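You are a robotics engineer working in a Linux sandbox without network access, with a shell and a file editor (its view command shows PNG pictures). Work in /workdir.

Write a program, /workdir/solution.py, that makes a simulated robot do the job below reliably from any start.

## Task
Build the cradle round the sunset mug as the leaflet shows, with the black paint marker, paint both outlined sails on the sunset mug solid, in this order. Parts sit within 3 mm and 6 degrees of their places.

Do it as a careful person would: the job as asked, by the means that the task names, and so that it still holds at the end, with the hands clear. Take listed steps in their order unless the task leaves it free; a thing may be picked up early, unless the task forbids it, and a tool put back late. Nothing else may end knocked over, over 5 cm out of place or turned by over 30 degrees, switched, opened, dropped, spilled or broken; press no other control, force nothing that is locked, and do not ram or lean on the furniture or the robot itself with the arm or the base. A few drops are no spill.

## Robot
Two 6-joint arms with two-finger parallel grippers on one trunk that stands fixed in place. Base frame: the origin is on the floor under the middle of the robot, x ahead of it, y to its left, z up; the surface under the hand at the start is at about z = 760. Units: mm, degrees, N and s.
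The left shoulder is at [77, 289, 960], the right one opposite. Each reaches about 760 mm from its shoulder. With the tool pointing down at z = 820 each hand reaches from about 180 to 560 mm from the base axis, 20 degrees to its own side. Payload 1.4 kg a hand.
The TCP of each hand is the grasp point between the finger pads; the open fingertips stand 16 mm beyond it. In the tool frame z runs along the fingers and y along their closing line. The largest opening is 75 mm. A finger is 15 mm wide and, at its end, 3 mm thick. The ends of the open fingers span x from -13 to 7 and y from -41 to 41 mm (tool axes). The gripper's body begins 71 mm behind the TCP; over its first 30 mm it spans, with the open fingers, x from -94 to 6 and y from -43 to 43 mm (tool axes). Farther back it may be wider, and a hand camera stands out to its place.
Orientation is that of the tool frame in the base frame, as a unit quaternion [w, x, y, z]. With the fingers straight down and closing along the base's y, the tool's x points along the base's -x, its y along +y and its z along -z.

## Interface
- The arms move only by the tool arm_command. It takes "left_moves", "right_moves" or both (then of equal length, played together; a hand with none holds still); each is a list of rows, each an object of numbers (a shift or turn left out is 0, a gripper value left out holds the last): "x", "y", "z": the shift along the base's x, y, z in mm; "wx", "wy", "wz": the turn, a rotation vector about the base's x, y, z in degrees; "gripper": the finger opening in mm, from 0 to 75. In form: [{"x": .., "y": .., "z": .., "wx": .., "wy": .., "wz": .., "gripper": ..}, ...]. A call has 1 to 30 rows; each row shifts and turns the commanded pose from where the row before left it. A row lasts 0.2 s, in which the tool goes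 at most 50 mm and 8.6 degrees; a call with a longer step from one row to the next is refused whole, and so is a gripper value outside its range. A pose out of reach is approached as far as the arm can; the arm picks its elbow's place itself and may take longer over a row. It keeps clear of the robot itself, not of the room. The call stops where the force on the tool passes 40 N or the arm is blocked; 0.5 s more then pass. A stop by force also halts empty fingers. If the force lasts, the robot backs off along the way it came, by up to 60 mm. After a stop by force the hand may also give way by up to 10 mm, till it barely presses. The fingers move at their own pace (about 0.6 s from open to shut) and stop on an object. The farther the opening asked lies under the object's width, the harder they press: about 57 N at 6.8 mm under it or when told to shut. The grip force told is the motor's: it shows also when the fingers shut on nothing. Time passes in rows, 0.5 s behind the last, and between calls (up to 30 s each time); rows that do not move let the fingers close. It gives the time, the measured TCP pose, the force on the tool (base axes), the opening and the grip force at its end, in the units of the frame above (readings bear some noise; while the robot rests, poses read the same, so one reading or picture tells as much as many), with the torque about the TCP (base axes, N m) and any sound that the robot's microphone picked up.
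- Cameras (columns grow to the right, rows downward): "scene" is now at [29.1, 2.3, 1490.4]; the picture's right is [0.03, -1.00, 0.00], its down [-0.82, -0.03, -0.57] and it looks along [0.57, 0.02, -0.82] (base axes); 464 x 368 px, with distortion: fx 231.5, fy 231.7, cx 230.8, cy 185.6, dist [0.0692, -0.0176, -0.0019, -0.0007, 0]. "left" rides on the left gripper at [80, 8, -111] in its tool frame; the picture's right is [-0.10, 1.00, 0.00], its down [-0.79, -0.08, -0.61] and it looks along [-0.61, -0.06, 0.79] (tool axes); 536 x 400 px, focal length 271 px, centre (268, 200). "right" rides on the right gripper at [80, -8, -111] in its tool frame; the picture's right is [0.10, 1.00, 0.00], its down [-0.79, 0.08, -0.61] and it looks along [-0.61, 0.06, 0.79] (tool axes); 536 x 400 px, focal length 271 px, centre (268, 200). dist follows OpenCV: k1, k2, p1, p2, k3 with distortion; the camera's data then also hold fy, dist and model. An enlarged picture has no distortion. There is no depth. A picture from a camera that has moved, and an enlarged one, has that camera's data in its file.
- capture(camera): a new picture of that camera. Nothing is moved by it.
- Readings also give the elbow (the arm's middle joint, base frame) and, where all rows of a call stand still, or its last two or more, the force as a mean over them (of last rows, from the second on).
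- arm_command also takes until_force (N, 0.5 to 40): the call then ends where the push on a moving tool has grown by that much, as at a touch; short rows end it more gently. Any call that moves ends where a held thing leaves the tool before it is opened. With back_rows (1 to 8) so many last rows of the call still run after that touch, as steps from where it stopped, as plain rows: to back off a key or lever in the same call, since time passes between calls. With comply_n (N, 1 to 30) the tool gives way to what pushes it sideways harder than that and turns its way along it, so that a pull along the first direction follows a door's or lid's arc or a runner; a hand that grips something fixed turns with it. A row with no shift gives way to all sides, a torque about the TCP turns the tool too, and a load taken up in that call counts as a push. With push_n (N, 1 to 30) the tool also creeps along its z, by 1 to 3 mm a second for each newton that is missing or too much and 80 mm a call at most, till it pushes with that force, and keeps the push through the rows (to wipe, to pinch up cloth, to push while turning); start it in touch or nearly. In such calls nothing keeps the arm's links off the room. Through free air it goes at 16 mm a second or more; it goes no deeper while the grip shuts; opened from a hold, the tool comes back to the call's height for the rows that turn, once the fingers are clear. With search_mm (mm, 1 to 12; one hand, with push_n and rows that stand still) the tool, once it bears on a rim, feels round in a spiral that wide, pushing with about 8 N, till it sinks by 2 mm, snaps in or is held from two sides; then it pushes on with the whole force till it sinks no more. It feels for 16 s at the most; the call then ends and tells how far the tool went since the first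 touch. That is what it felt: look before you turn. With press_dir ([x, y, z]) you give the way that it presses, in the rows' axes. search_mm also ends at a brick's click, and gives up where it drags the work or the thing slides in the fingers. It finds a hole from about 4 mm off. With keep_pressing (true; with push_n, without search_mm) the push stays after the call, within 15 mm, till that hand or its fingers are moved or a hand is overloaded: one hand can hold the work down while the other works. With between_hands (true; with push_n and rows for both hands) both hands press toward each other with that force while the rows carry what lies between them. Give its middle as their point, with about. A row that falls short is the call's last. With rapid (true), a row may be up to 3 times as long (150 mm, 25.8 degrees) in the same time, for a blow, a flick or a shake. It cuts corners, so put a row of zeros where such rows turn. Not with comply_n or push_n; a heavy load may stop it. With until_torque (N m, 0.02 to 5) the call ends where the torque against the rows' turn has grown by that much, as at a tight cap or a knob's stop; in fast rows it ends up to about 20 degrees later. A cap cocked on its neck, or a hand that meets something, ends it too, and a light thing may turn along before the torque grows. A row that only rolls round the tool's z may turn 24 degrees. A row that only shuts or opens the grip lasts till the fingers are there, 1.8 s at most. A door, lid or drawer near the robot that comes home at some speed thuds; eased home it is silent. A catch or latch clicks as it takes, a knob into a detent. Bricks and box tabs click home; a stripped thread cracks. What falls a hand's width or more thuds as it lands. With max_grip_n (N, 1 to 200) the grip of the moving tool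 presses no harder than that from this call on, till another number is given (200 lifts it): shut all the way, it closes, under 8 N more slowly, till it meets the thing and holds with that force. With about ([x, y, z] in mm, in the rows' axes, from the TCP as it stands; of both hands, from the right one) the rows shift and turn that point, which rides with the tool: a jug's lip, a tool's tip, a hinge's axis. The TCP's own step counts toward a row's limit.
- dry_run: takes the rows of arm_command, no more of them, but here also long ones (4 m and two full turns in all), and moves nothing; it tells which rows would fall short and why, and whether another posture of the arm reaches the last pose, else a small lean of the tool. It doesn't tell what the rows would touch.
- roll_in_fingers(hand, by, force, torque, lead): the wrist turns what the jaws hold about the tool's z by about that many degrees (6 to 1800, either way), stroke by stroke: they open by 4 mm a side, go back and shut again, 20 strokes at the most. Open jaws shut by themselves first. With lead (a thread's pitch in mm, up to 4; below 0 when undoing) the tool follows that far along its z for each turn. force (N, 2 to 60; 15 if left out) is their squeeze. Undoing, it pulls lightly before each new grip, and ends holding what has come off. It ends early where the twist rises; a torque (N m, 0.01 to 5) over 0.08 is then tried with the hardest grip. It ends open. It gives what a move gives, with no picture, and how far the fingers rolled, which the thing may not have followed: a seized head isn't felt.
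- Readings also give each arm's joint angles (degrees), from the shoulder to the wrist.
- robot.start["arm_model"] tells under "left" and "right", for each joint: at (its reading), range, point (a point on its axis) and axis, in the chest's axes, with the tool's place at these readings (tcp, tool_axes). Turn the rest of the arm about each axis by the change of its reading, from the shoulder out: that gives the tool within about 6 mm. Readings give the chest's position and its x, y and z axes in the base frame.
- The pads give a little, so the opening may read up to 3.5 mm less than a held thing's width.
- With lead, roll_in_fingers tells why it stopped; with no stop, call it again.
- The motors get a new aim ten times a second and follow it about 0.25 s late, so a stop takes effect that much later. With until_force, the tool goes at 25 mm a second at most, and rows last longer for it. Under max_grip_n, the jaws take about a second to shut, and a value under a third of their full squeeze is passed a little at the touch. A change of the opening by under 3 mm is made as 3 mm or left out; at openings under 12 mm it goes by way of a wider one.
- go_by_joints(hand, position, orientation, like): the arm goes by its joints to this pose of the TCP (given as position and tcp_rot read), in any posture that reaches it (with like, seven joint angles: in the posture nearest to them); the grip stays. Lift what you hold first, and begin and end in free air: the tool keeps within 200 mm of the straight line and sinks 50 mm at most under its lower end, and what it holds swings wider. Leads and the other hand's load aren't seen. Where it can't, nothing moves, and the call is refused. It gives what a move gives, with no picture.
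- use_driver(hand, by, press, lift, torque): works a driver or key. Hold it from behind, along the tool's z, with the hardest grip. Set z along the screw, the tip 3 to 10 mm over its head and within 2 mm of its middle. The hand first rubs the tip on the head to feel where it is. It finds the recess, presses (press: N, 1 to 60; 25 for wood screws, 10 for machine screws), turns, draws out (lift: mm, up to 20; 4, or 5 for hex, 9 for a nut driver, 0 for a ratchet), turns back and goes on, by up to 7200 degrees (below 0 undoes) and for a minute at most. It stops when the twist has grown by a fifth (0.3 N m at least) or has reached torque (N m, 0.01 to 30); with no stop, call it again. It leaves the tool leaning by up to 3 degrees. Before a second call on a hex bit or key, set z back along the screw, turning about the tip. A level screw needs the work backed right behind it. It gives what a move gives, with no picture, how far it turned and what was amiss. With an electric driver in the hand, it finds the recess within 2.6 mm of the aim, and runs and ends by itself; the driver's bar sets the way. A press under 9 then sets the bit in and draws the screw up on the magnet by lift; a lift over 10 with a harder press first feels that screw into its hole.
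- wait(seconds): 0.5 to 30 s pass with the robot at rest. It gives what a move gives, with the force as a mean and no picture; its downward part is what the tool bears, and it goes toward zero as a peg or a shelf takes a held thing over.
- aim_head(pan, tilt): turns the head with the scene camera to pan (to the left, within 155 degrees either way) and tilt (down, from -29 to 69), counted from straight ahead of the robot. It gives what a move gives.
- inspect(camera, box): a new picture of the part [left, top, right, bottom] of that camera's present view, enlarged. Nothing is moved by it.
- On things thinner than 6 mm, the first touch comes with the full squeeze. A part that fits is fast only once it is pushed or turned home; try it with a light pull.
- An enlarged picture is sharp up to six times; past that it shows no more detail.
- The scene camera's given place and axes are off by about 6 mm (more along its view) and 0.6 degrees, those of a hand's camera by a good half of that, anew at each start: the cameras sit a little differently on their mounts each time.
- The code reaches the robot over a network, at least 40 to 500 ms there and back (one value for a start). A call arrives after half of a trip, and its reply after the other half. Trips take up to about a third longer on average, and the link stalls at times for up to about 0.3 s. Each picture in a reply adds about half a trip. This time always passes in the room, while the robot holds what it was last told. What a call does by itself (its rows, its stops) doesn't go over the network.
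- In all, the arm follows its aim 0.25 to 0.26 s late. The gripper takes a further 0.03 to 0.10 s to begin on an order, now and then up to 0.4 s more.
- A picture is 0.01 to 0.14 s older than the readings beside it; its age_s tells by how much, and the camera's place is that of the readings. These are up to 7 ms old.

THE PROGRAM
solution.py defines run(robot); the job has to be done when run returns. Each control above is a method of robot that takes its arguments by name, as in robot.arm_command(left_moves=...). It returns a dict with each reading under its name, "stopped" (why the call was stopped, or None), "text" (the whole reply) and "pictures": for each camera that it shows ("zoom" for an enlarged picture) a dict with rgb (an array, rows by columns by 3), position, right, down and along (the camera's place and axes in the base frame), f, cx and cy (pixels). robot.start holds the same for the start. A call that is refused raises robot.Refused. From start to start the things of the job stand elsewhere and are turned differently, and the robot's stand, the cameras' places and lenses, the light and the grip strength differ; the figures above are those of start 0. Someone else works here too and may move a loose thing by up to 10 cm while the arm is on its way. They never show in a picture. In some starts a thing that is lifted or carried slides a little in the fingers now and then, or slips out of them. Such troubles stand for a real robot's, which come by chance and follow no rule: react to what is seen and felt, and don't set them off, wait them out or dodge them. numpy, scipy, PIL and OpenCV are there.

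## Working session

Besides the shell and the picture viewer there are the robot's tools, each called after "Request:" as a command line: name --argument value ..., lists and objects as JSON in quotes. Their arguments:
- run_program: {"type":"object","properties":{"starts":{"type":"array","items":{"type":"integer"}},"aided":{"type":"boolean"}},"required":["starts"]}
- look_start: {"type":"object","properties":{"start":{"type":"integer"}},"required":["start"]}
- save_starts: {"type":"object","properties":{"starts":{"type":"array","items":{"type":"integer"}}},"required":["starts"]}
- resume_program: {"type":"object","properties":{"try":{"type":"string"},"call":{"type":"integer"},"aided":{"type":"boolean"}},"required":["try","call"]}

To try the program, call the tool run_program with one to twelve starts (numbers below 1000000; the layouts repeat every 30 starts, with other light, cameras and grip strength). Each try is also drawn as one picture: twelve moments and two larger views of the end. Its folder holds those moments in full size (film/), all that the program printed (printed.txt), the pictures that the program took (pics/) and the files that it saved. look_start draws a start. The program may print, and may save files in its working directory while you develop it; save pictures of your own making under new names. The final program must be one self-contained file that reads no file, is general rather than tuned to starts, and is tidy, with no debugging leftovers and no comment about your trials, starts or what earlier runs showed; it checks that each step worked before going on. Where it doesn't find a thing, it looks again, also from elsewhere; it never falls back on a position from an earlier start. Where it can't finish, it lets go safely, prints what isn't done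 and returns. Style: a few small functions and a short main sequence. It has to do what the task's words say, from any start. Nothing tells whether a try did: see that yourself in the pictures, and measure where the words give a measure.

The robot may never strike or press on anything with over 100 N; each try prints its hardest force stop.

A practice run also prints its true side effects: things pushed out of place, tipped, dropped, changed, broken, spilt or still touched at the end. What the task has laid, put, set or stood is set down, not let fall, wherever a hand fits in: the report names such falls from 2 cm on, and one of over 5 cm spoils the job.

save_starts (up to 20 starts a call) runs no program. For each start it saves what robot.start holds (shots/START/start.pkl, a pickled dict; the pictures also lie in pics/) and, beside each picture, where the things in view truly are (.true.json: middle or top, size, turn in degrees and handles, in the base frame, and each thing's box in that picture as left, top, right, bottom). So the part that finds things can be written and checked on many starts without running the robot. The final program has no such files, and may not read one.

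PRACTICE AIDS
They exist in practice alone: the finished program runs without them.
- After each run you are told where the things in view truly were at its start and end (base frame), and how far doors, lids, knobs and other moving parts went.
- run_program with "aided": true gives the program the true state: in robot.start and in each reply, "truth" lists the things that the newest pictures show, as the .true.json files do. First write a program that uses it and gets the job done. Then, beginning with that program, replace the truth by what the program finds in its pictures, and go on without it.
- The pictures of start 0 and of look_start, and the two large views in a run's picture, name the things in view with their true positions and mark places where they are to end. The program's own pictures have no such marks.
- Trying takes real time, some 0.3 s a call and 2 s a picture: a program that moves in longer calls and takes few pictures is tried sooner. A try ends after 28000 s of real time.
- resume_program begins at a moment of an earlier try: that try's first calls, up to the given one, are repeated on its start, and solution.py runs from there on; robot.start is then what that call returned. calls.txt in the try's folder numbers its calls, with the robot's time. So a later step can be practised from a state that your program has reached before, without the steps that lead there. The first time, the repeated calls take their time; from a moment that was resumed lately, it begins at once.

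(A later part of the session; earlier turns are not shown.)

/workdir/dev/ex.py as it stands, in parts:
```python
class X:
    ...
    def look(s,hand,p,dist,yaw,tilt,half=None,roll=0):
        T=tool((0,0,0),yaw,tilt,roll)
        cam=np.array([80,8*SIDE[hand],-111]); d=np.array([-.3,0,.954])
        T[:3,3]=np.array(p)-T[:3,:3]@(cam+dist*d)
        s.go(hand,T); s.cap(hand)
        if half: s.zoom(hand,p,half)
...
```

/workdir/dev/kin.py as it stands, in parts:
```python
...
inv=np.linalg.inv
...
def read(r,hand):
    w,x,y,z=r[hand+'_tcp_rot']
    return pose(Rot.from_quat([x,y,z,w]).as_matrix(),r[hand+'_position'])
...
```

View /workdir/pics/m.png

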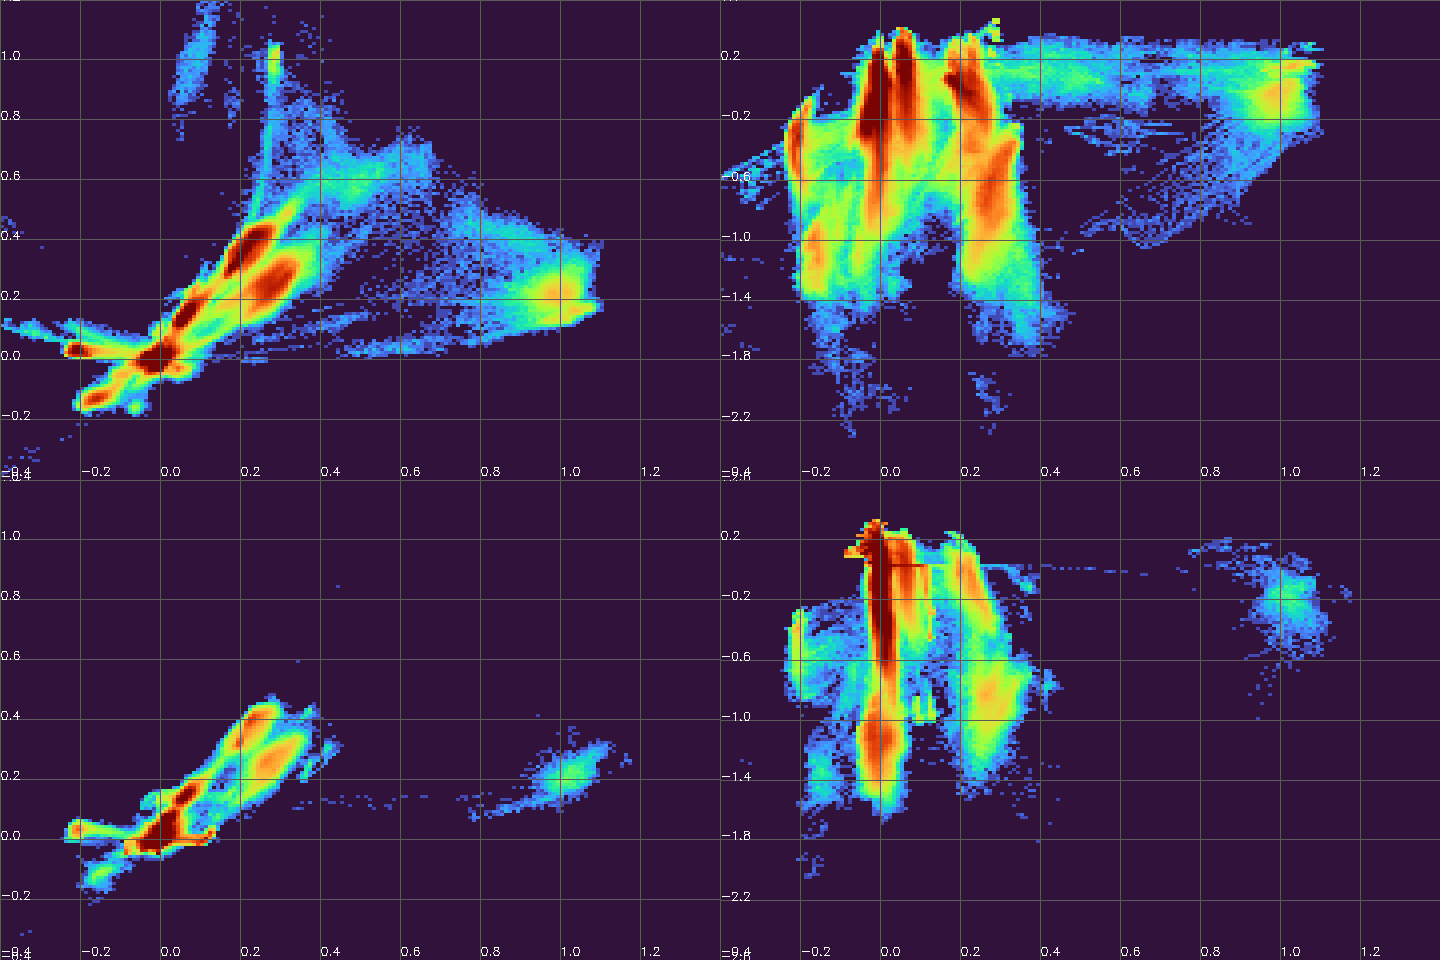

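```bash
mkdir -p /workdir/src; cd /workdir/src; cat > s1_geom.py <<'E'
"""Builds the mug cradle as its leaflet shows, then paints the mug's two sails solid.

Things are found by fitting their shapes to pictures: roughly in the head camera, exactly in the
camera of the hand that works on them. Lengths are in mm, angles in degrees, poses 4 x 4 matrices.
"""
from collections import namedtuple
from itertools import product

import cv2
import numpy as np
from numpy.linalg import inv, norm
from scipy.spatial import ConvexHull
from scipy.spatial.transform import Rotation

TABLE = 760.0
SIDE = {"left": 1, "right": -1}
X, Y, Z = np.eye(3)


class Setback(Exception):
    """A step did not work out; it may after a fresh look."""


# ---------------------------------------------------------------- poses

def shift(*p):
    T = np.eye(4)
    T[:3, 3] = np.ravel(p)
    return T


def turn(axes, *angles):
    """Turns about the moving axes, one after the other."""
    T = np.eye(4)
    for axis, angle in zip(axes, np.radians(angles)):
        i, j = {"x": (1, 2), "y": (2, 0), "z": (0, 1)}[axis]
        c, s = np.cos(angle), np.sin(angle)
        T[:, [i, j]] = T[:, [i, j]] @ ((c, -s), (s, c))
    return T


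def frame(y, z, origin=(0, 0, 0)):
    T = shift(origin)
    T[:3, :3] = np.c_[np.cross(y, z), y, z]
    return T


def spot(T):
    return T[..., :3, 3]


def moved_to(T, p):
    return shift(p - spot(T)) @ T


def apply(T, points):
    return np.asarray(points, float) @ T[:3, :3].T + T[:3, 3]


def unit(v):
    return v / np.maximum(norm(v, axis=-1, keepdims=True), 1e-9)


def gap(A, B):
    """The shift and rotation vector that take pose B to pose A."""
    return np.r_[spot(A) - spot(B), Rotation.from_matrix(A[:3, :3] @ B[:3, :3].T).as_rotvec(degrees=True)]


def nudge(T, step):
    out = shift(spot(T) + step[:3])
    out[:3, :3] = Rotation.from_rotvec(step[3:], degrees=True).as_matrix() @ T[:3, :3]
    return out


def between(A, B, count):
    return [nudge(A, gap(B, A) * k / count) for k in range(1, count + 1)]


def yaws(step):
    return np.array([turn("z", a) for a in np.arange(0, 360, step)])


E
cat > s2_shapes.py <<'E'
# ---------------------------------------------------------------- shapes

Solid = namedtuple("Solid", "corners planes paint")


def ring(r, at, n=24):
    a = np.arange(n) * 2 * np.pi / n
    return np.c_[r * np.cos(a), r * np.sin(a), 0 * a] + at


def rect(w, h, at, r=0):
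    corners = np.array([(1, 1, 0), (-1, 1, 0), (-1, -1, 0), (1, -1, 0)]) * (w / 2 - r, h / 2 - r, 0) + at
    return np.vstack([np.roll(ring(r, c, 12), -3 * k, 0)[:4] for k, c in enumerate(corners)]) if r else corners


def block(w, h, z0, z1, x=0, y=0):
    return [rect(w, h, (x, y, z)) for z in (z0, z1)]


def cushion(w, h, z0, z1, r):
    arc = [(r - r * np.cos(a), r * np.sin(a) + .05) for a in np.radians([0, 30, 60, 90])]
    levels = [(z0 + d, k) for d, k in arc] + [(z1 - d, k) for d, k in arc[::-1]]
    return [rect(w - 2 * (r - k), h - 2 * (r - k), (0, 0, z), k) for z, k in levels]


def lathe(profile, n=24):
    return [ring(r, (0, 0, z), n) for r, z in profile]


def solids_of(loft, paint):
    """A loft (a stack of outlines) as convex pieces; paint is one name, or one for each piece."""
    hulls = [ConvexHull(np.vstack(pair)) for pair in zip(loft, loft[1:])]
    if isinstance(paint, str):
        whole = ConvexHull(np.vstack(loft))
        hulls = [whole] if whole.volume < 1.001 * sum(h.volume for h in hulls) else hulls
        paint = [paint] * len(hulls)
    return [Solid(h.points[h.vertices], np.unique(h.equations.round(4), axis=0), p) for h, p in zip(hulls, paint)]


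def edges_of(loft):
    """Rows of: both ends, the normals of both faces, and whether the edge is sharp."""
    a = np.array(loft, float)
    b = np.roll(a, -1, 1)
    walls = unit(np.cross(b[1:] - a[:-1], a[1:] - b[:-1]))
    first, last = (unit(np.cross(a[k], b[k]).sum(0)) + 0 * a[:1] for k in (0, -1))
    faces = np.vstack([-first, walls, last])
    rows = np.vstack([np.dstack(e).reshape(-1, 12) for e in
                      ((a, b, faces[:-1], faces[1:]), (a[:-1], a[1:], walls, np.roll(walls, 1, 1)))])
    return np.c_[rows, (rows[:, 6:9] * rows[:, 9:]).sum(1) < .6]


def along_edges(edges, step):
    run = edges[:, 3:6] - edges[:, :3]
    ends = np.cumsum(norm(run, axis=1))
    at = np.arange(step / 2, ends[-1], step)
    i = np.searchsorted(ends, at)
    return edges[i, 3:6] - unit(run[i]) * (ends[i] - at)[:, None], unit(run[i])


class Shape:
    """Painted lofts, and the rims of holes in their faces."""

    def __init__(self, lofts, rims=(), facing=Z):
        self.solids = [s for loft, paint in lofts for s in solids_of(loft, paint)]
        self.paints = sorted({s.paint for s in self.solids})
        self.edges = np.vstack([edges_of(loft) for loft, _ in lofts] +
                               [np.r_[a, b, facing, facing, 1] for r in rims for a, b in zip(r, np.roll(r, 1, 0))])
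        self.corners = np.vstack([s.corners for s in self.solids])
        self.low, self.high = self.corners.min(0), self.corners.max(0)
        self.radius = norm(self.corners, axis=1).max()

    def distance(self, points, enough=30):
        """How far the points lie outside, up to enough."""
        out = np.full(len(points), float(enough))
        near = np.flatnonzero(((points > self.low - enough) & (points < self.high + enough)).all(1))
        for part, solid in product(np.array_split(near, 1 + len(near) // 20000), self.solids):
            out[part] = np.minimum(out[part], (points[part] @ solid.planes[:, :3].T + solid.planes[:, 3]).max(1))
        return out

    def skin(self, step):
        """Points on the edges and faces, about step apart."""
        points = [self.corners, along_edges(self.edges, step / 2)[0]]
        blend = np.array([w for w in product(range(13), repeat=3) if sum(w) == 12]) / 12
        points += [(blend @ s.corners[ConvexHull(s.corners).simplices]).reshape(-1, 3) for s in self.solids]
        points = np.vstack(points)
        return points[np.unique(np.floor(points / step), axis=0, return_index=True)[1]]

    def hides(self, eye, points, margin):
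        hidden = np.zeros(len(points), bool)
        for solid in self.solids:
            rate = (points - eye) @ solid.planes[:, :3].T + 1e-9
            at = (margin - solid.planes @ np.r_[eye, 1]) / rate
            hidden |= np.where(rate < 0, at, 0).max(1) < np.where(rate > 0, at, 1).min(1)
        return hidden

    def outline(self, eye, step):
        """Points and directions of the edges that show from eye."""
        sight = eye - self.edges[:, :3]
        a, b = ((sight * self.edges[:, k:k + 3]).sum(1) > 0 for k in (6, 9))
        points, runs = along_edges(self.edges[(a != b) | (a & (self.edges[:, 12] > 0))], step)
        shown = ~self.hides(eye, points, -.15)
        return points[shown], runs[shown]


def pinches(axis, width, points, depths=(5, 9, 12.5), angles=range(0, 360, 10)):
    """Tool poses that close along axis on these points, each with its width and a cost for being shallow."""
    axis = unit(np.array(axis, float))
    ahead = -Z if abs(axis[2]) < .01 else -Y
    return [(frame(sign * axis, ahead, p) @ turn("y", a) @ shift(0, 0, -depth), width, (depth / 12) ** 4)
            for sign, p, depth, a in product((1, -1), points, depths, angles)]


class Kind(Shape):
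    """A shape with the ways it rests, the turns that leave it unchanged and the ways to hold it."""

    def __init__(self, name, lofts, rims=(), facing=Z, rests=((0, 0),), twins=yaws(360), grips=(), weight=0.):
        super().__init__(lofts, rims, facing)
        self.name, self.twins, self.weight = name, np.array(twins), weight
        self.rests = [turn("xyz", *angles) for angles in rests]
        self.grips, self.widths, self.grip_costs = (np.array([g[k] for g in grips]) for k in range(3))
        self.points = self.skin(6 + self.radius / 10)


def mug_lofts():
    foot = [(34 + 7 * np.sin(a), -41 - 7 * np.cos(a)) for a in np.radians([0, 30, 60, 90])]
    handle = [[(50 + (28.5 + 4.3 * c) * np.cos(a), 7 * s, 1 + (32.5 + 4.3 * c) * np.sin(a)) for c, s, _ in ring(1, 0, 12)]
              for a in np.radians(np.linspace(-110, 110, 13))]
    return [(lathe(foot + [(41, -5), (41, 30), (41, 47.3)], 48), ["white"] * 3 + ["blue", "sunset", "red"]),
            ([section[::-1] for section in handle], "blue")]


def handle_pinches():
    return [grip for a in np.radians([4, -10, -25, -45])
            for grip in pinches((32.5 * np.cos(a), 0, 28.5 * np.sin(a)), 9,
                                [(50 + 28.5 * np.cos(a), 0, 1 + 32.5 * np.sin(a))], [11], range(-55, 56, 5))]


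def vee_lofts():
    def slab(low, high):
        return [[(x, -8, low(z)), (x, 8, low(z)), (x, 8, high(z)), (x, -8, high(z))] for x, z in ((-33, 22), (0, 0), (33, 22))]
    return [(slab(lambda z: -22, lambda z: z - .2), "brown"), (slab(lambda z: z - .2, lambda z: z), "amber")]


BASE = Kind("cradle base", [(block(146, 170, 4, 22), "amber")],
            [rect(17.6, 67.6, (x, 7, 22)) for x in (-29, 31)] + [rect(51.6, 25.6, (-12, -63, 22))] +
            [ring(7.8, (x, y, 22)) for x, y in ((-56.8, 7), (56.8, 7), (-31, 64))],
            grips=pinches(Y, 9.2, [(-12, -80.4, 18)], [12], range(-40, 41, 10)))
BOARD = Kind("ware board", [(block(350, 100, 0, 10), "pale"), (block(116, 30, 9, 20, 104), "amber"),
                            (block(30, 60, 9, 20, -153), "amber")], [rect(15.6, 37.6, (-153, 0, 20))])
MUG = Kind("sunset mug", mug_lofts(), [ring(33.5, (0, 0, -48), 48)], -Z, rests=[(90, 0, -26), (-90, 0, 26)],
           grips=handle_pinches(), weight=3.3)
PEG = Kind("stop peg", [(lathe([(6, -32), (7, -31), (7, 31), (6, 32)]), "red")], rests=[(0, 0), (90, 0)],
           twins=[turn("x", flip) @ T for flip in (0, 180) for T in yaws(15)],
           grips=pinches(Y, 14, [(0, 0, 23)]))
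VEE = Kind("vee block", vee_lofts(), rests=[(0, 0), (90, 0), (0, 90), (180, 0)], twins=yaws(180),
           grips=pinches(X, 66, [(0, 0, 9)]) + pinches(Y, 16, [(0, 0, -6), (21, 0, 4)]))
REST = Kind("hand rest", [(block(24, 50, -33, 33), "brown")], [rect(15.6, 37.6, (0, 0, 33))],
            rests=[(0, 0), (90, 0), (0, 90), (180, 0)], twins=yaws(180), weight=.5,
            grips=[g for axis, width in ((X, 24), (Y, 50)) for g in pinches(axis, width, [(0, 0, 21), (0, 0, -15)])])
PAD = Kind("cork pad", [(cushion(26, 54, -1, 11, 3), "amber"), (block(14, 36, -11, 0), "amber")],
           rests=[(0, 0), (0, 49), (0, 90), (180, 0)], twins=yaws(180),
           grips=pinches(Y, 54, [(0, 0, 5)]) + pinches(X, 26, [(0, 0, 5)]) + pinches(Z, 22, [(0, 0, 0)]))
MARKER = Kind("black paint marker",
              [(lathe([(5, -62), (6, -61), (6, 30.3)], 16), "black"),
               (lathe([(4.6, 29), (4.6, 41.5), (3.8, 41.8), (3.8, 47), (2.6, 47.3), (2.1, 57.4)], 16), "white"),
               (lathe([(1.5, 56.4), (1.5, 59), (1, 61.2), (.4, 62)], 16), "black")],
              rests=[(0, 90)], twins=yaws(180), grips=pinches(Y, 12, [(0, 0, 8)], [11], range(0, 360, 5)))

FINGER = [rect(x1 - x0, thick, ((x0 + x1) / 2, thick / 2, z)) for z, x0, x1, thick in
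          ((-71, -94, 13, 22), (-50, -94, 13, 22), (-34, -53, 10, 16), (-12, -32, 7, 6.5), (16, -5.5, 6.5, 2.3))]
WRIST = Shape([(loft, "black") for loft in (block(104, 96, -110, -62, -44), block(60, 60, -240, -110, -44),
                                            block(90, 30, -135, -119, 30), block(40, 46, -143, -103, 88))])
PLATE = Shape([(block(380, 900, 785, 878), "black")])


def fingers(opening, levels=FINGER):
    right = [level + (0, opening / 2, 0) for level in levels]
    return Shape([(right, "black"), ([level[::-1] * (1, -1, 1) for level in right], "black")])


class Thing:
    def __init__(self, kind, pose):
        self.kind, self.pose = kind, pose


E
cat > s3_vision.py <<'E'
# ---------------------------------------------------------------- pictures

# Each paint's range of hue, of saturation and of brightness, all from the logarithms of the colours.
PAINTS = {"pale": ((52, 85), (.09, .29), (-1, 9)), "amber": ((51.5, 68), (.3, .75), (-9, 9)),
          "brown": ((28, 51.5), (.17, .68), (-9, -.15)), "red": ((-5, 28), (.55, 9), (-9, 9)),
          "sunset": ((28, 88), (.55, 9), (-9, 9)), "blue": ((180, 230), (.4, 9), (-9, 9)),
          "black": ((-999, 999), (-9, .22), (-9, -.65)), "white": ((-999, 999), (-9, .1), (-.65, 9))}


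def band(values, low, high, soft):
    return np.clip(np.minimum(values - low, high - values) / soft + .5, 0, 1)


def table_colour(rgb):
    pixels = rgb.reshape(-1, 3)[::7].astype(np.float32)
    grey = pixels[pixels.min(1) >= min(.8, (pixels.min(1) / (pixels.max(1) + 1)).max()) * pixels.max(1)]
    return np.median(grey[grey[:, 1] >= .7 * np.percentile(grey[:, 1], 85)], 0) + 1


class View:
    """A picture, scaled so that the table is about 1, with its pinhole camera."""

    def __init__(self, image, pose, f, centre):
        self.image, self.pose, self.f, self.centre = image.astype(np.float32), pose, f, np.array(centre)
        self.eye = spot(pose)
        self.light = cv2.GaussianBlur(self.image ** 2.2, (0, 0), .7)
        r, g, b = cv2.split(np.log(cv2.GaussianBlur(self.image, (0, 0), .8) + .04))
        self.tones = (np.degrees(np.arctan2(g - b, r - g)) + 60) % 360 - 60, np.hypot(r - g, g - b), r

    def paint(self, *names):
        """How surely each pixel shows one of these paints."""
        return sum(np.prod([band(t, *limits, soft) for t, limits, soft in zip(self.tones, PAINTS[n], (5, .06, .2))], 0)
                   for n in names).clip(0, 1).astype(np.float32)

    def project(self, points):
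        q = (points - self.eye) @ self.pose[:3, :3]
        return q[..., :2] / np.maximum(q[..., 2:], 5) * self.f + self.centre

    def ray(self, uv):
        flat = (np.asarray(uv) - self.centre) / self.f
        return flat @ self.pose[:3, :2].T + self.pose[:3, 2]

    def on_level(self, uv, z):
        ray = self.ray(uv)
        return self.eye + ray * (z - self.eye[2]) / ray[..., 2:]

    def inside(self, uv, margin=3):
        return ((uv > margin) & (uv < np.array(self.image.shape[1::-1]) - 1 - margin)).all(-1)

    def toward(self, point, pixel, size):
        """This picture as a small camera at the same place would see it, aimed at point."""
        ahead = unit(point - self.eye)
        pose = frame(unit(np.cross(ahead, self.pose[:3, 0])), ahead, self.eye)
        f, centre = norm(point - self.eye) / pixel, (size - 1) / 2
        rays = (np.dstack(np.meshgrid(range(size), range(size))) - centre) / f @ pose[:3, :2].T + ahead
        smooth = cv2.GaussianBlur(self.image, (0, 0), .3 * self.f / f + .1)
        return View(sample(smooth, self.project(self.eye + rays)), pose, f, (centre, centre))

    def cover(self, things, paint=None, grow=1):
        """The pixels where the things show, or their parts of one paint."""
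        mask = np.zeros(self.image.shape[:2], np.uint8)
        for thing in things:
            for solid in thing.kind.solids:
                if paint is None or solid.paint in (paint, "any"):
                    fill(mask, self.project(apply(thing.pose, solid.corners)), 1)
        return cv2.dilate(mask, disc(grow))


def sample(image, uv):
    uv = uv.astype(np.float32)
    return cv2.remap(image, uv[..., 0], uv[..., 1], cv2.INTER_LINEAR, borderMode=cv2.BORDER_REPLICATE)


def disc(radius):
    return cv2.getStructuringElement(cv2.MORPH_ELLIPSE, (2 * radius + 1, 2 * radius + 1))


def fill(mask, uv, value):
    cv2.fillConvexPoly(mask, cv2.convexHull((uv.clip(-9000, 9000) * 8).astype(np.int32)), value, shift=3)


def shown_outline(shape, T, eye, step, others):
    points, runs = shape.outline(apply(inv(T), eye), step)
    for other in others:
        back = inv(other.pose)
        keep = ~other.kind.hides(apply(back, eye), apply(back @ T, points), -1 if other.kind in (BASE, BOARD) else 1.5)
        points, runs = points[keep], runs[keep]
    return points, runs


def edges_across(view, uv, normal, reach, painted):
    """Offsets and strengths of the picture's edges along each normal that have the right paint on one side."""
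    steps = np.arange(-reach - 3, reach + 4.)
    line = uv[:, None] + normal[:, None] * steps[:, None]
    light = sum(sample(view.light, line + side * normal[:, None, ::-1] * (1, -1)) for side in (-1.5, 0, 1.5)) / 3
    slope = norm(light[:, 3:-1] - light[:, 1:-3], axis=2)
    a, b, c = slope[:, :-2], slope[:, 1:-1], slope[:, 2:]
    offset = steps[3:-3] + np.clip(.5 * (a - c) / np.minimum(a - 2 * b + c, -1e-6), -.5, .5)
    tone, paint = light ** .3, sample(painted, line)
    strength = np.clip(norm(tone[:, 4:-2] - tone[:, 2:-4], axis=2) * 12 - .25, 0, 1)
    return offset, strength * ((b >= a) & (b > c)) * np.maximum(paint[:, :-6], paint[:, 6:])


def fit(shape, T, view, slack, doubt, others=(), axes=np.eye(4)):
    """Moves a shape onto the picture's edges from up to slack away; doubt is the spread of T along axes.

    Returns the pose, and for each point of the outline whether an edge lies there."""
    start, painted = T, view.paint(*shape.paints)
    both = np.kron(np.eye(2), axes[:3, :3])
    prior = both @ np.diag(1 / np.square(doubt)) @ both.T
    pixel = norm(spot(T) - view.eye) / view.f
    for reach in np.geomspace(max(slack / pixel, 3), 3, 4).round():
        points, runs = shown_outline(shape, T, view.eye, 4 * pixel, others)
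        keep = view.inside(view.project(apply(T, points)))
        if keep.sum() < 12:
            return start, np.zeros(1, bool)
        points, uv = points[keep], view.project(apply(T, points[keep]))
        normal = unit(view.project(apply(T, points + .1 * runs[keep])) - uv)[:, ::-1] * (1, -1)
        offset, strength = edges_across(view, uv, normal, reach, painted)
        for spread in reach * np.array([.6, .45, .3, .25]):
            seen = apply(T, points)
            q = apply(inv(view.pose), seen)
            miss = offset - ((view.project(seen) - uv) * normal).sum(1)[:, None]
            vote = strength * np.exp(-.5 * (miss / spread) ** 2)
            votes = vote.sum(1)
            J = np.c_[normal, -(normal * q[:, :2]).sum(1) / q[:, 2]] * (view.f / q[:, 2:]) @ view.pose[:3, :3].T
            J = np.c_[J, np.radians(np.cross(seen - spot(T), J))]
            JW = J.T * votes / (votes + .15) / spread ** 2 * min(1, 80 / len(points))
            T = nudge(T, np.linalg.solve(JW @ J + prior, JW @ ((vote * miss).sum(1) / (votes + 1e-9)) - prior @ gap(T, start)))
    return T, votes > .1


def match_paints(kind, turns, view, near, slack, others):
    """For each turn of a kind: how well its paints fit the picture within slack of near, and on which ray."""
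    pixel, size = kind.radius / 22, 58
    play = int(slack / pixel) + 1
    small = view.toward(near, pixel, size + 2 * play)
    masks = {p: (small.paint(p), small.cover(others, p).astype(np.float32)) for p in kind.paints}
    own = np.dstack([mask * (1 - .5 * taken) for mask, taken in masks.values()])
    stray = sum(mask * (1 - taken) for p, (mask, taken) in masks.items() if p != "white")
    scores, rays = [], []
    for T in turns:
        T, labels = moved_to(T, near), np.zeros((size, size), np.uint8)
        placed = [(apply(T, s.corners), kind.paints.index(s.paint) + 1) for s in kind.solids]
        for corners, label in sorted(placed, key=lambda s: -norm(s[0].mean(0) - view.eye)):
            fill(labels, small.project(corners) - play, label)
        body = (labels > 0).astype(np.float32)
        layers = (labels[..., None] == 1 + np.arange(len(kind.paints))).astype(np.float32)
        around = cv2.matchTemplate(stray, cv2.dilate(body, disc(4)) - body, cv2.TM_CCORR)
        _, score, _, at = cv2.minMaxLoc(cv2.matchTemplate(own, layers, cv2.TM_CCORR) / (body.sum() + around))
        scores.append(score)
        rays.append(small.ray(small.centre + at - play))
    return np.array(scores), unit(np.array(rays))


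E
cat > s5_bench.py <<'E'
# ---------------------------------------------------------------- the table and what is on it

class Bench:
    """Where things are, as the head camera sees them."""

    def __init__(self, robot):
        self.robot, self.things, self.clutter, self.view = robot, [], [], None

    def all(self, kind):
        return [t for t in self.things if t.kind is kind]

    def but(self, *left_out):
        return [t for t in self.things if t not in left_out]

    def obstacles(self, *left_out):
        return self.but(*left_out) + self.clutter + [Thing(PLATE, np.eye(4))]

    def rested(self, kind, T, ray):
        """The pose on this ray of the head camera at which the shape just touches what is under it."""
        slabs = [t for t in self.things if t.kind in (BASE, BOARD) and kind.radius < 70]
        for height in np.arange(24):
            low = TABLE + height - apply(T, kind.corners)[:, 2].min() + T[2, 3]
            T = moved_to(T, self.view.eye + ray * (low - self.view.eye[2]) / ray[2])
            inside = [(apply(inv(s.pose) @ T, kind.points), s.kind.solids[0].corners.max(0)) for s in slabs]
            if not any((abs(p) < top - (3, 3, .4)).all(1).any() for p, top in inside):
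                break
        return T

    def likely_places(self, kind, near, others):
        """The middles of the patches that have about this kind's paints and size, the likeliest first."""
        view = self.view
        mask = sum(view.paint(p) * (1 - .6 * view.cover(others, p, 3)) for p in kind.paints if p != "white")
        mask = cv2.resize(mask, None, fx=.25, fy=.25, interpolation=cv2.INTER_AREA)
        size = np.median(kind.high - kind.low) / 10 + 1
        blobs = cv2.GaussianBlur(mask, (0, 0), size) - .7 * cv2.GaussianBlur(mask, (0, 0), 2 * size)
        v, u = np.nonzero((blobs == cv2.dilate(blobs, disc(int(size) + 1))) & (blobs > .04))
        places = view.on_level(np.c_[u, v] * 4 + 1.5, TABLE + 20)
        return places[np.argsort(norm(places - near, axis=1) / 2000 - blobs[v, u])[:6]]

    def search(self, kind, near, others):
        """The best resting pose for one more thing of this kind, or None."""
        turns = [yaw @ rest for rest in kind.rests for yaw in yaws(15 if kind.radius < 50 else 5)]
        best = (.3, None)
        for place in self.likely_places(kind, near, others):
            scores, rays = match_paints(kind, turns, self.view, place, .6 * kind.radius, others)
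            for k in np.argsort(-scores)[:4]:
                score = scores[k] - norm(place - near) / 1500
                if scores[k] > .4 and score + .3 > best[0]:
                    T, hits = fit(kind, self.rested(kind, turns[k], rays[k]), self.view, 6, (9, 9, .3, .3, .3, 9), self.but())
                    best = max(best, (score + .3 * hits.mean(), T), key=lambda b: b[0])
        return best[1]

    def find_clutter(self):
        """Everything else on the table, as upright prisms."""
        view = self.view
        shade = cv2.GaussianBlur(view.tones[2], (0, 0), 1)
        rims = (cv2.morphologyEx(shade, cv2.MORPH_GRADIENT, disc(2)) > .13) & (shade < -.1)
        mask = (rims | (view.paint("white") < .5)).astype(np.uint8) * (1 - view.cover(self.things, grow=7))
        mask = cv2.morphologyEx(mask, cv2.MORPH_CLOSE, disc(5))
        cv2.drawContours(mask, cv2.findContours(mask, cv2.RETR_EXTERNAL, cv2.CHAIN_APPROX_SIMPLE)[0], -1, 1, -1)
        ground = view.on_level(np.dstack(np.meshgrid(*map(range, mask.shape[::-1]))), TABLE)
        for height in (14, 60):
            foot = cv2.morphologyEx(mask & sample(mask, view.project(ground + .8 * height * Z)), cv2.MORPH_OPEN, disc(height // 4 + 1))
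            for contour in cv2.findContours(foot, cv2.RETR_EXTERNAL, cv2.CHAIN_APPROX_SIMPLE)[0]:
                rim = view.on_level(cv2.approxPolyDP(cv2.convexHull(contour), 1.5, True)[:, 0], TABLE)
                self.clutter.append(Thing(Shape([([rim, rim + height * Z], "any")]), np.eye(4)))

    def take_stock(self):
        """Finds everything that the job needs."""
        near = np.array([500, 0, TABLE])
        for kind in (BASE, BOARD, MUG, PEG, PEG, PEG, VEE, VEE, REST, PAD, MARKER):
            pose = self.search(kind, near, self.things)
            if pose is None:
                raise Setback(f"no {kind.name} in sight")
            self.things.append(Thing(kind, pose))
        self.find_clutter()


def picture_view(picture, white=None, pose=None):
    if pose is None:
        ahead = unit(np.array(picture["along"]))
        pose = frame(unit(np.cross(ahead, picture["right"])), ahead, picture["position"])
    white = table_colour(picture["rgb"]) if white is None else white
    return View(picture["rgb"] / white, pose, picture["f"], (picture["cx"], picture["cy"]))


def table_map(views):
    """Joins enlarged pictures into one that looks straight down, with 1 mm pixels on the table."""
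    eye = views[0].eye
    y, x = np.meshgrid(np.arange(580, -580, -1.), np.arange(820, 200, -1.))
    total, weight = np.zeros(x.shape + (3,)) + 1e-3, np.zeros(x.shape + (1,)) + 1e-3
    for view in views:
        uv = view.project(np.dstack([x, y, 0 * x + TABLE]))
        share = np.minimum(uv, np.array(view.image.shape[1::-1]) - 1 - uv).min(2, keepdims=True).clip(0, 30)
        total, weight = total + share * sample(view.image, uv), weight + share
    return View(total / weight, frame(-X, -Z, eye), eye[2] - TABLE, (580 - eye[1], 820 - eye[0]))


E
cat > ../dev/viz.py <<'E'
import pickle,time
np.set_printoptions(precision=2,suppress=True,linewidth=200)
def draw(view,things,scale=1,others=(),col=(0,255,0)):
    im=cv2.resize((view.image*190).clip(0,255).astype(np.uint8),None,fx=scale,fy=scale,interpolation=cv2.INTER_CUBIC)
    for t in things:
        P,_=shown_outline(t.kind,t.pose,view.eye,4/scale*norm(apply(t.pose,t.kind.corners.mean(0))-view.eye)/view.f,[o for o in others if o is not t])
        for u in (view.project(apply(t.pose,P))+.5)*scale-.5:
            if abs(u).max()<5000: cv2.circle(im,tuple((u*16).round().astype(int).tolist()),10,col if hasattr(t.kind,'name') else (255,0,255),-1,cv2.LINE_AA,4)
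    return im
def sheet(ims,cols,name='/workdir/pics/m.png',scale=1):
    h=max(i.shape[0] for i in ims);w=max(i.shape[1] for i in ims)
    o=np.zeros((h*((len(ims)+cols-1)//cols),w*cols,3),np.uint8)
    for k,i in enumerate(ims): o[k//cols*h:k//cols*h+i.shape[0],k%cols*w:k%cols*w+i.shape[1]]=i
    cv2.imwrite(name,cv2.resize(o[...,::-1],None,fx=scale,fy=scale,interpolation=cv2.INTER_AREA))
E
cat > ../dev/load.py <<'E'
import glob as _g
for _f in sorted(_g.glob('/workdir/src/s*.py'))+['/workdir/dev/viz.py']: exec(compile(open(_f).read(),_f,'exec'))
def loadpic(f):
    import json
    f=f.replace('.png','');p=json.load(open(f+'.json'));p['rgb']=cv2.imread(f+'.png')[...,::-1].copy();return p
E
cd ../dev; cat > t13.py <<'E'
exec(open('load.py').read())
import sys
ims=[];out={}
for s in map(int,sys.argv[1:]):
    L=pickle.load(open(f'../runs/018_start{s}/log.pkl','rb'));t0=time.time()
    b=Bench(None);b.view=table_map([picture_view(p) for c,p,r in L[1:7]]);t1=time.time()
    try: b.take_stock()
    except Setback as e: print(e)
    print(s,round(t1-t0,1),round(time.time()-t1,1),len(b.clutter))
    ims.append(draw(b.view,b.things+b.clutter)[:520])
sheet(ims,2,scale=.75)
E
python3 t13.py 0 1 3 5 7 20
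```

```text
no cradle base in sight
0 0.6 0.3 0
no cradle base in sight
1 0.5 0.2 0
no cradle base in sight
3 0.5 0.3 0
no cradle base in sight
5 0.5 0.3 0
no cradle base in sight
7 0.5 0.3 0
no cradle base in sight
20 0.5 0.3 0
```

View /workdir/pics/m.png

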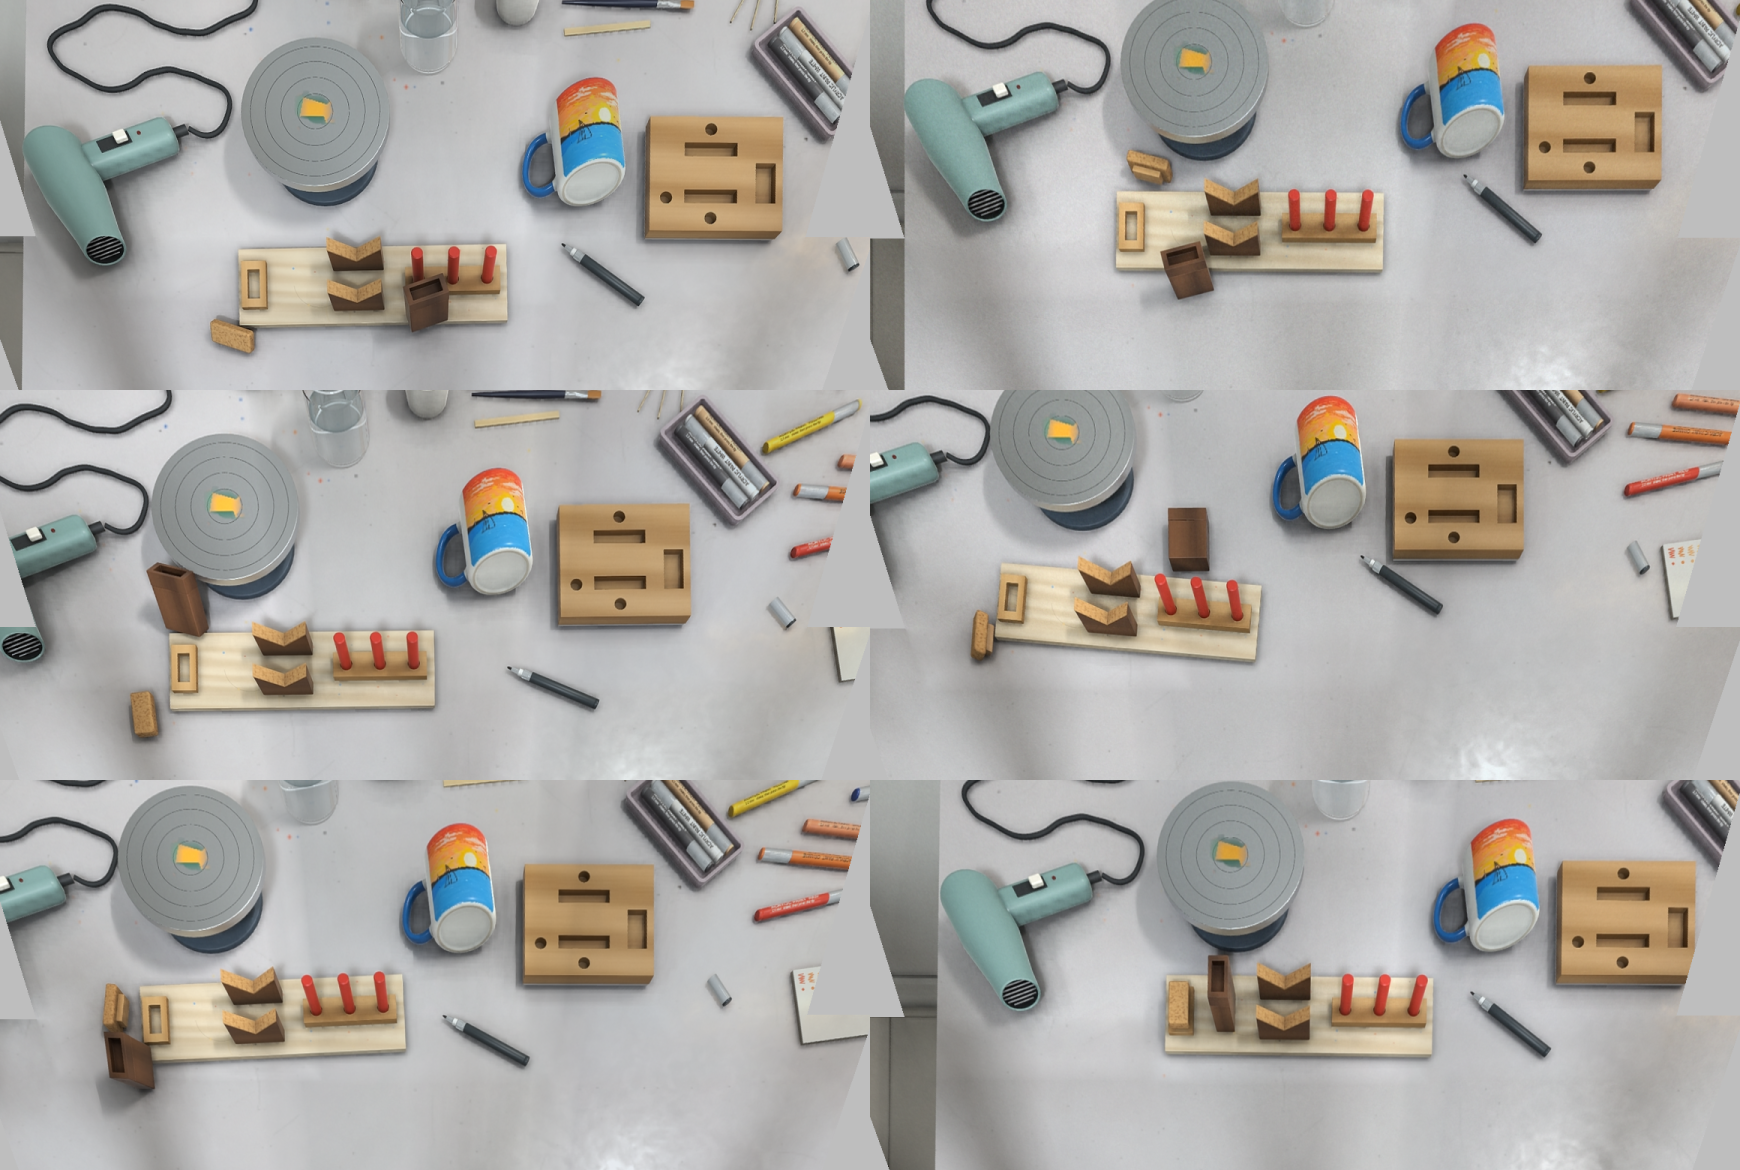

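```bash
cd /workdir/dev; sed -i 's/self.project(self.eye + rays)/self.project(self.eye + 100 * rays)/' ../src/s3_vision.py; python3 t13.py 0 1 3 5 7 20
```

```text
0 0.8 7.1 17
1 0.6 7.7 15
3 0.5 8.0 23
5 0.5 9.0 28
7 0.5 9.0 17
20 0.6 7.9 18
```

View /workdir/pics/m.png

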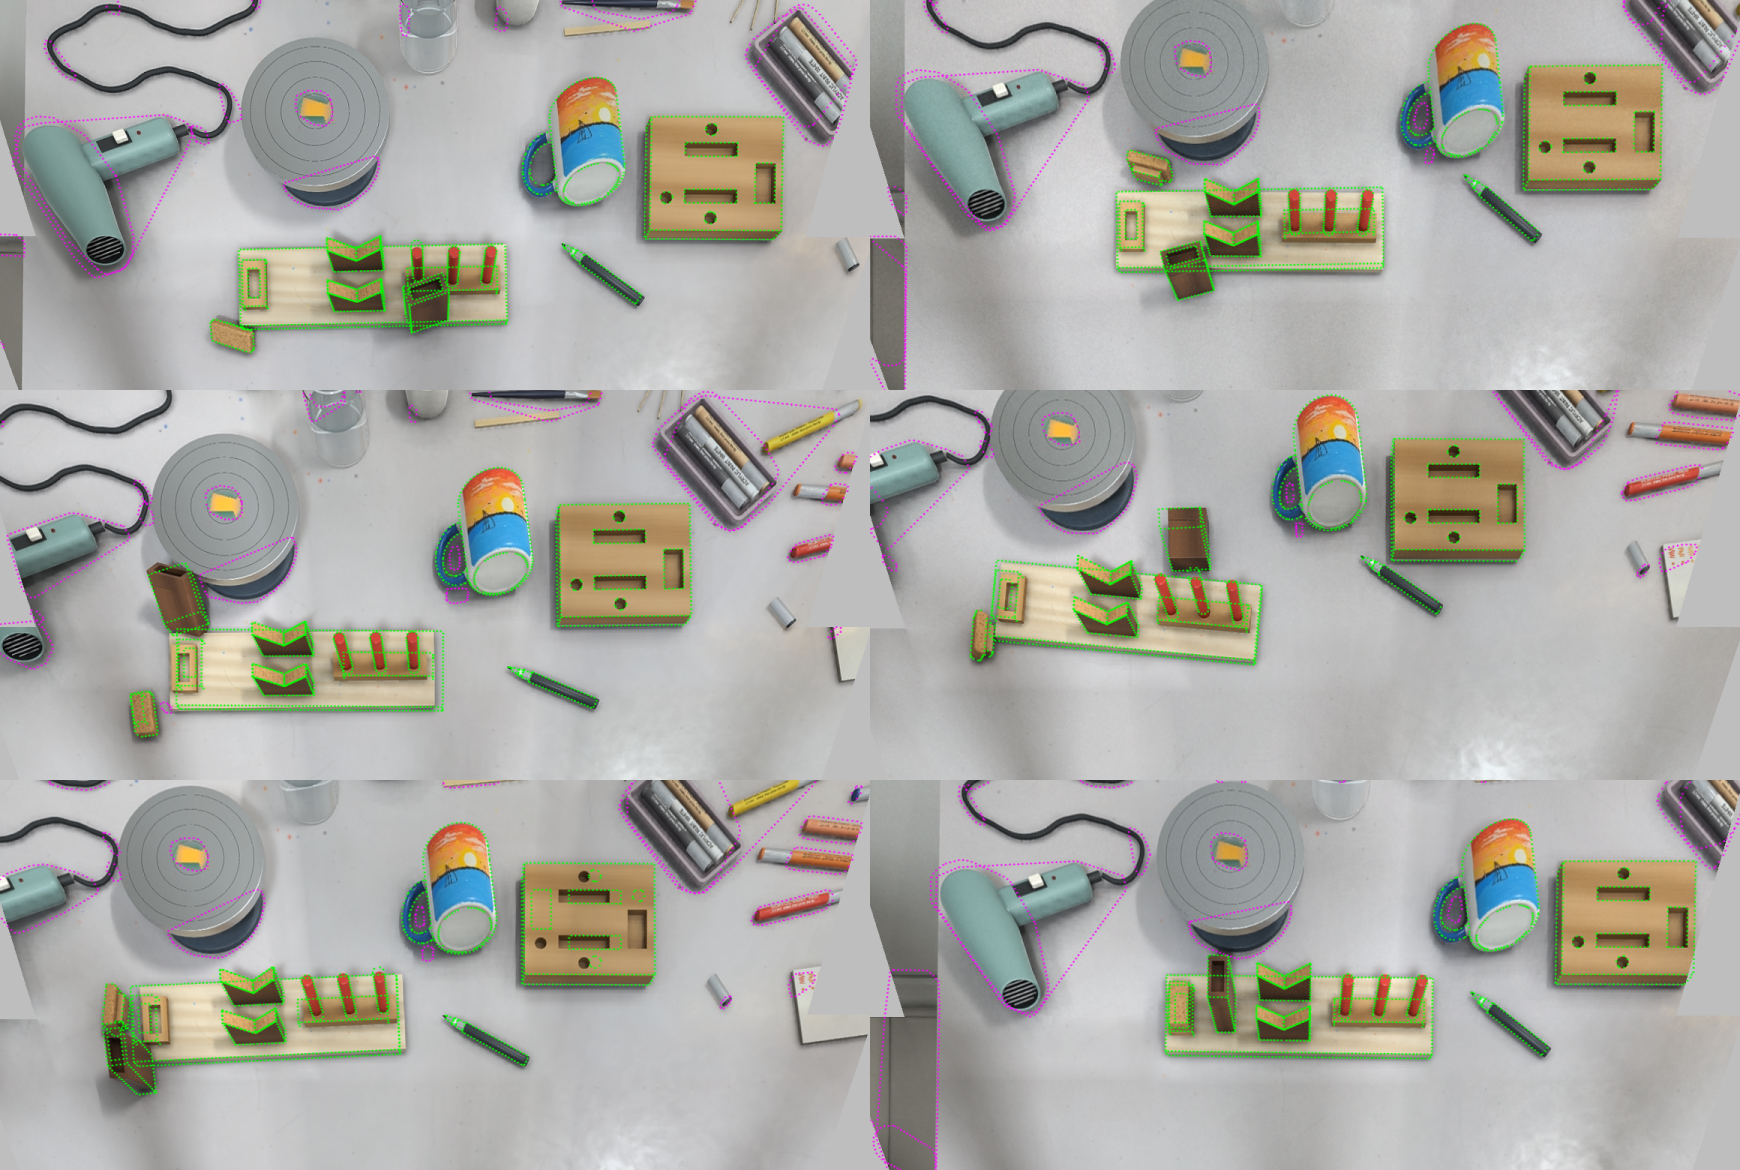

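```bash
cd /workdir/dev; cat > t14.py <<'E'
exec(open('load.py').read())
ims=[]
for s in (1,2,4,6,9,23):
    L=pickle.load(open(f'../runs/018_start{s}/log.pkl','rb'))
    v=table_map([picture_view(p) for c,p,r in L[1:7]])
    g=cv2.GaussianBlur((v.tones[2]*100+200).clip(0,200).astype(np.uint8),(0,0),.8)
    e=cv2.Canny(g,10,22,L2gradient=True)
    im=draw(v,[]);im[e>0]=(0,255,0);ims.append(im)
sheet(ims,2,scale=.65)
E
python3 t14.py
```

```text
(no output)
```

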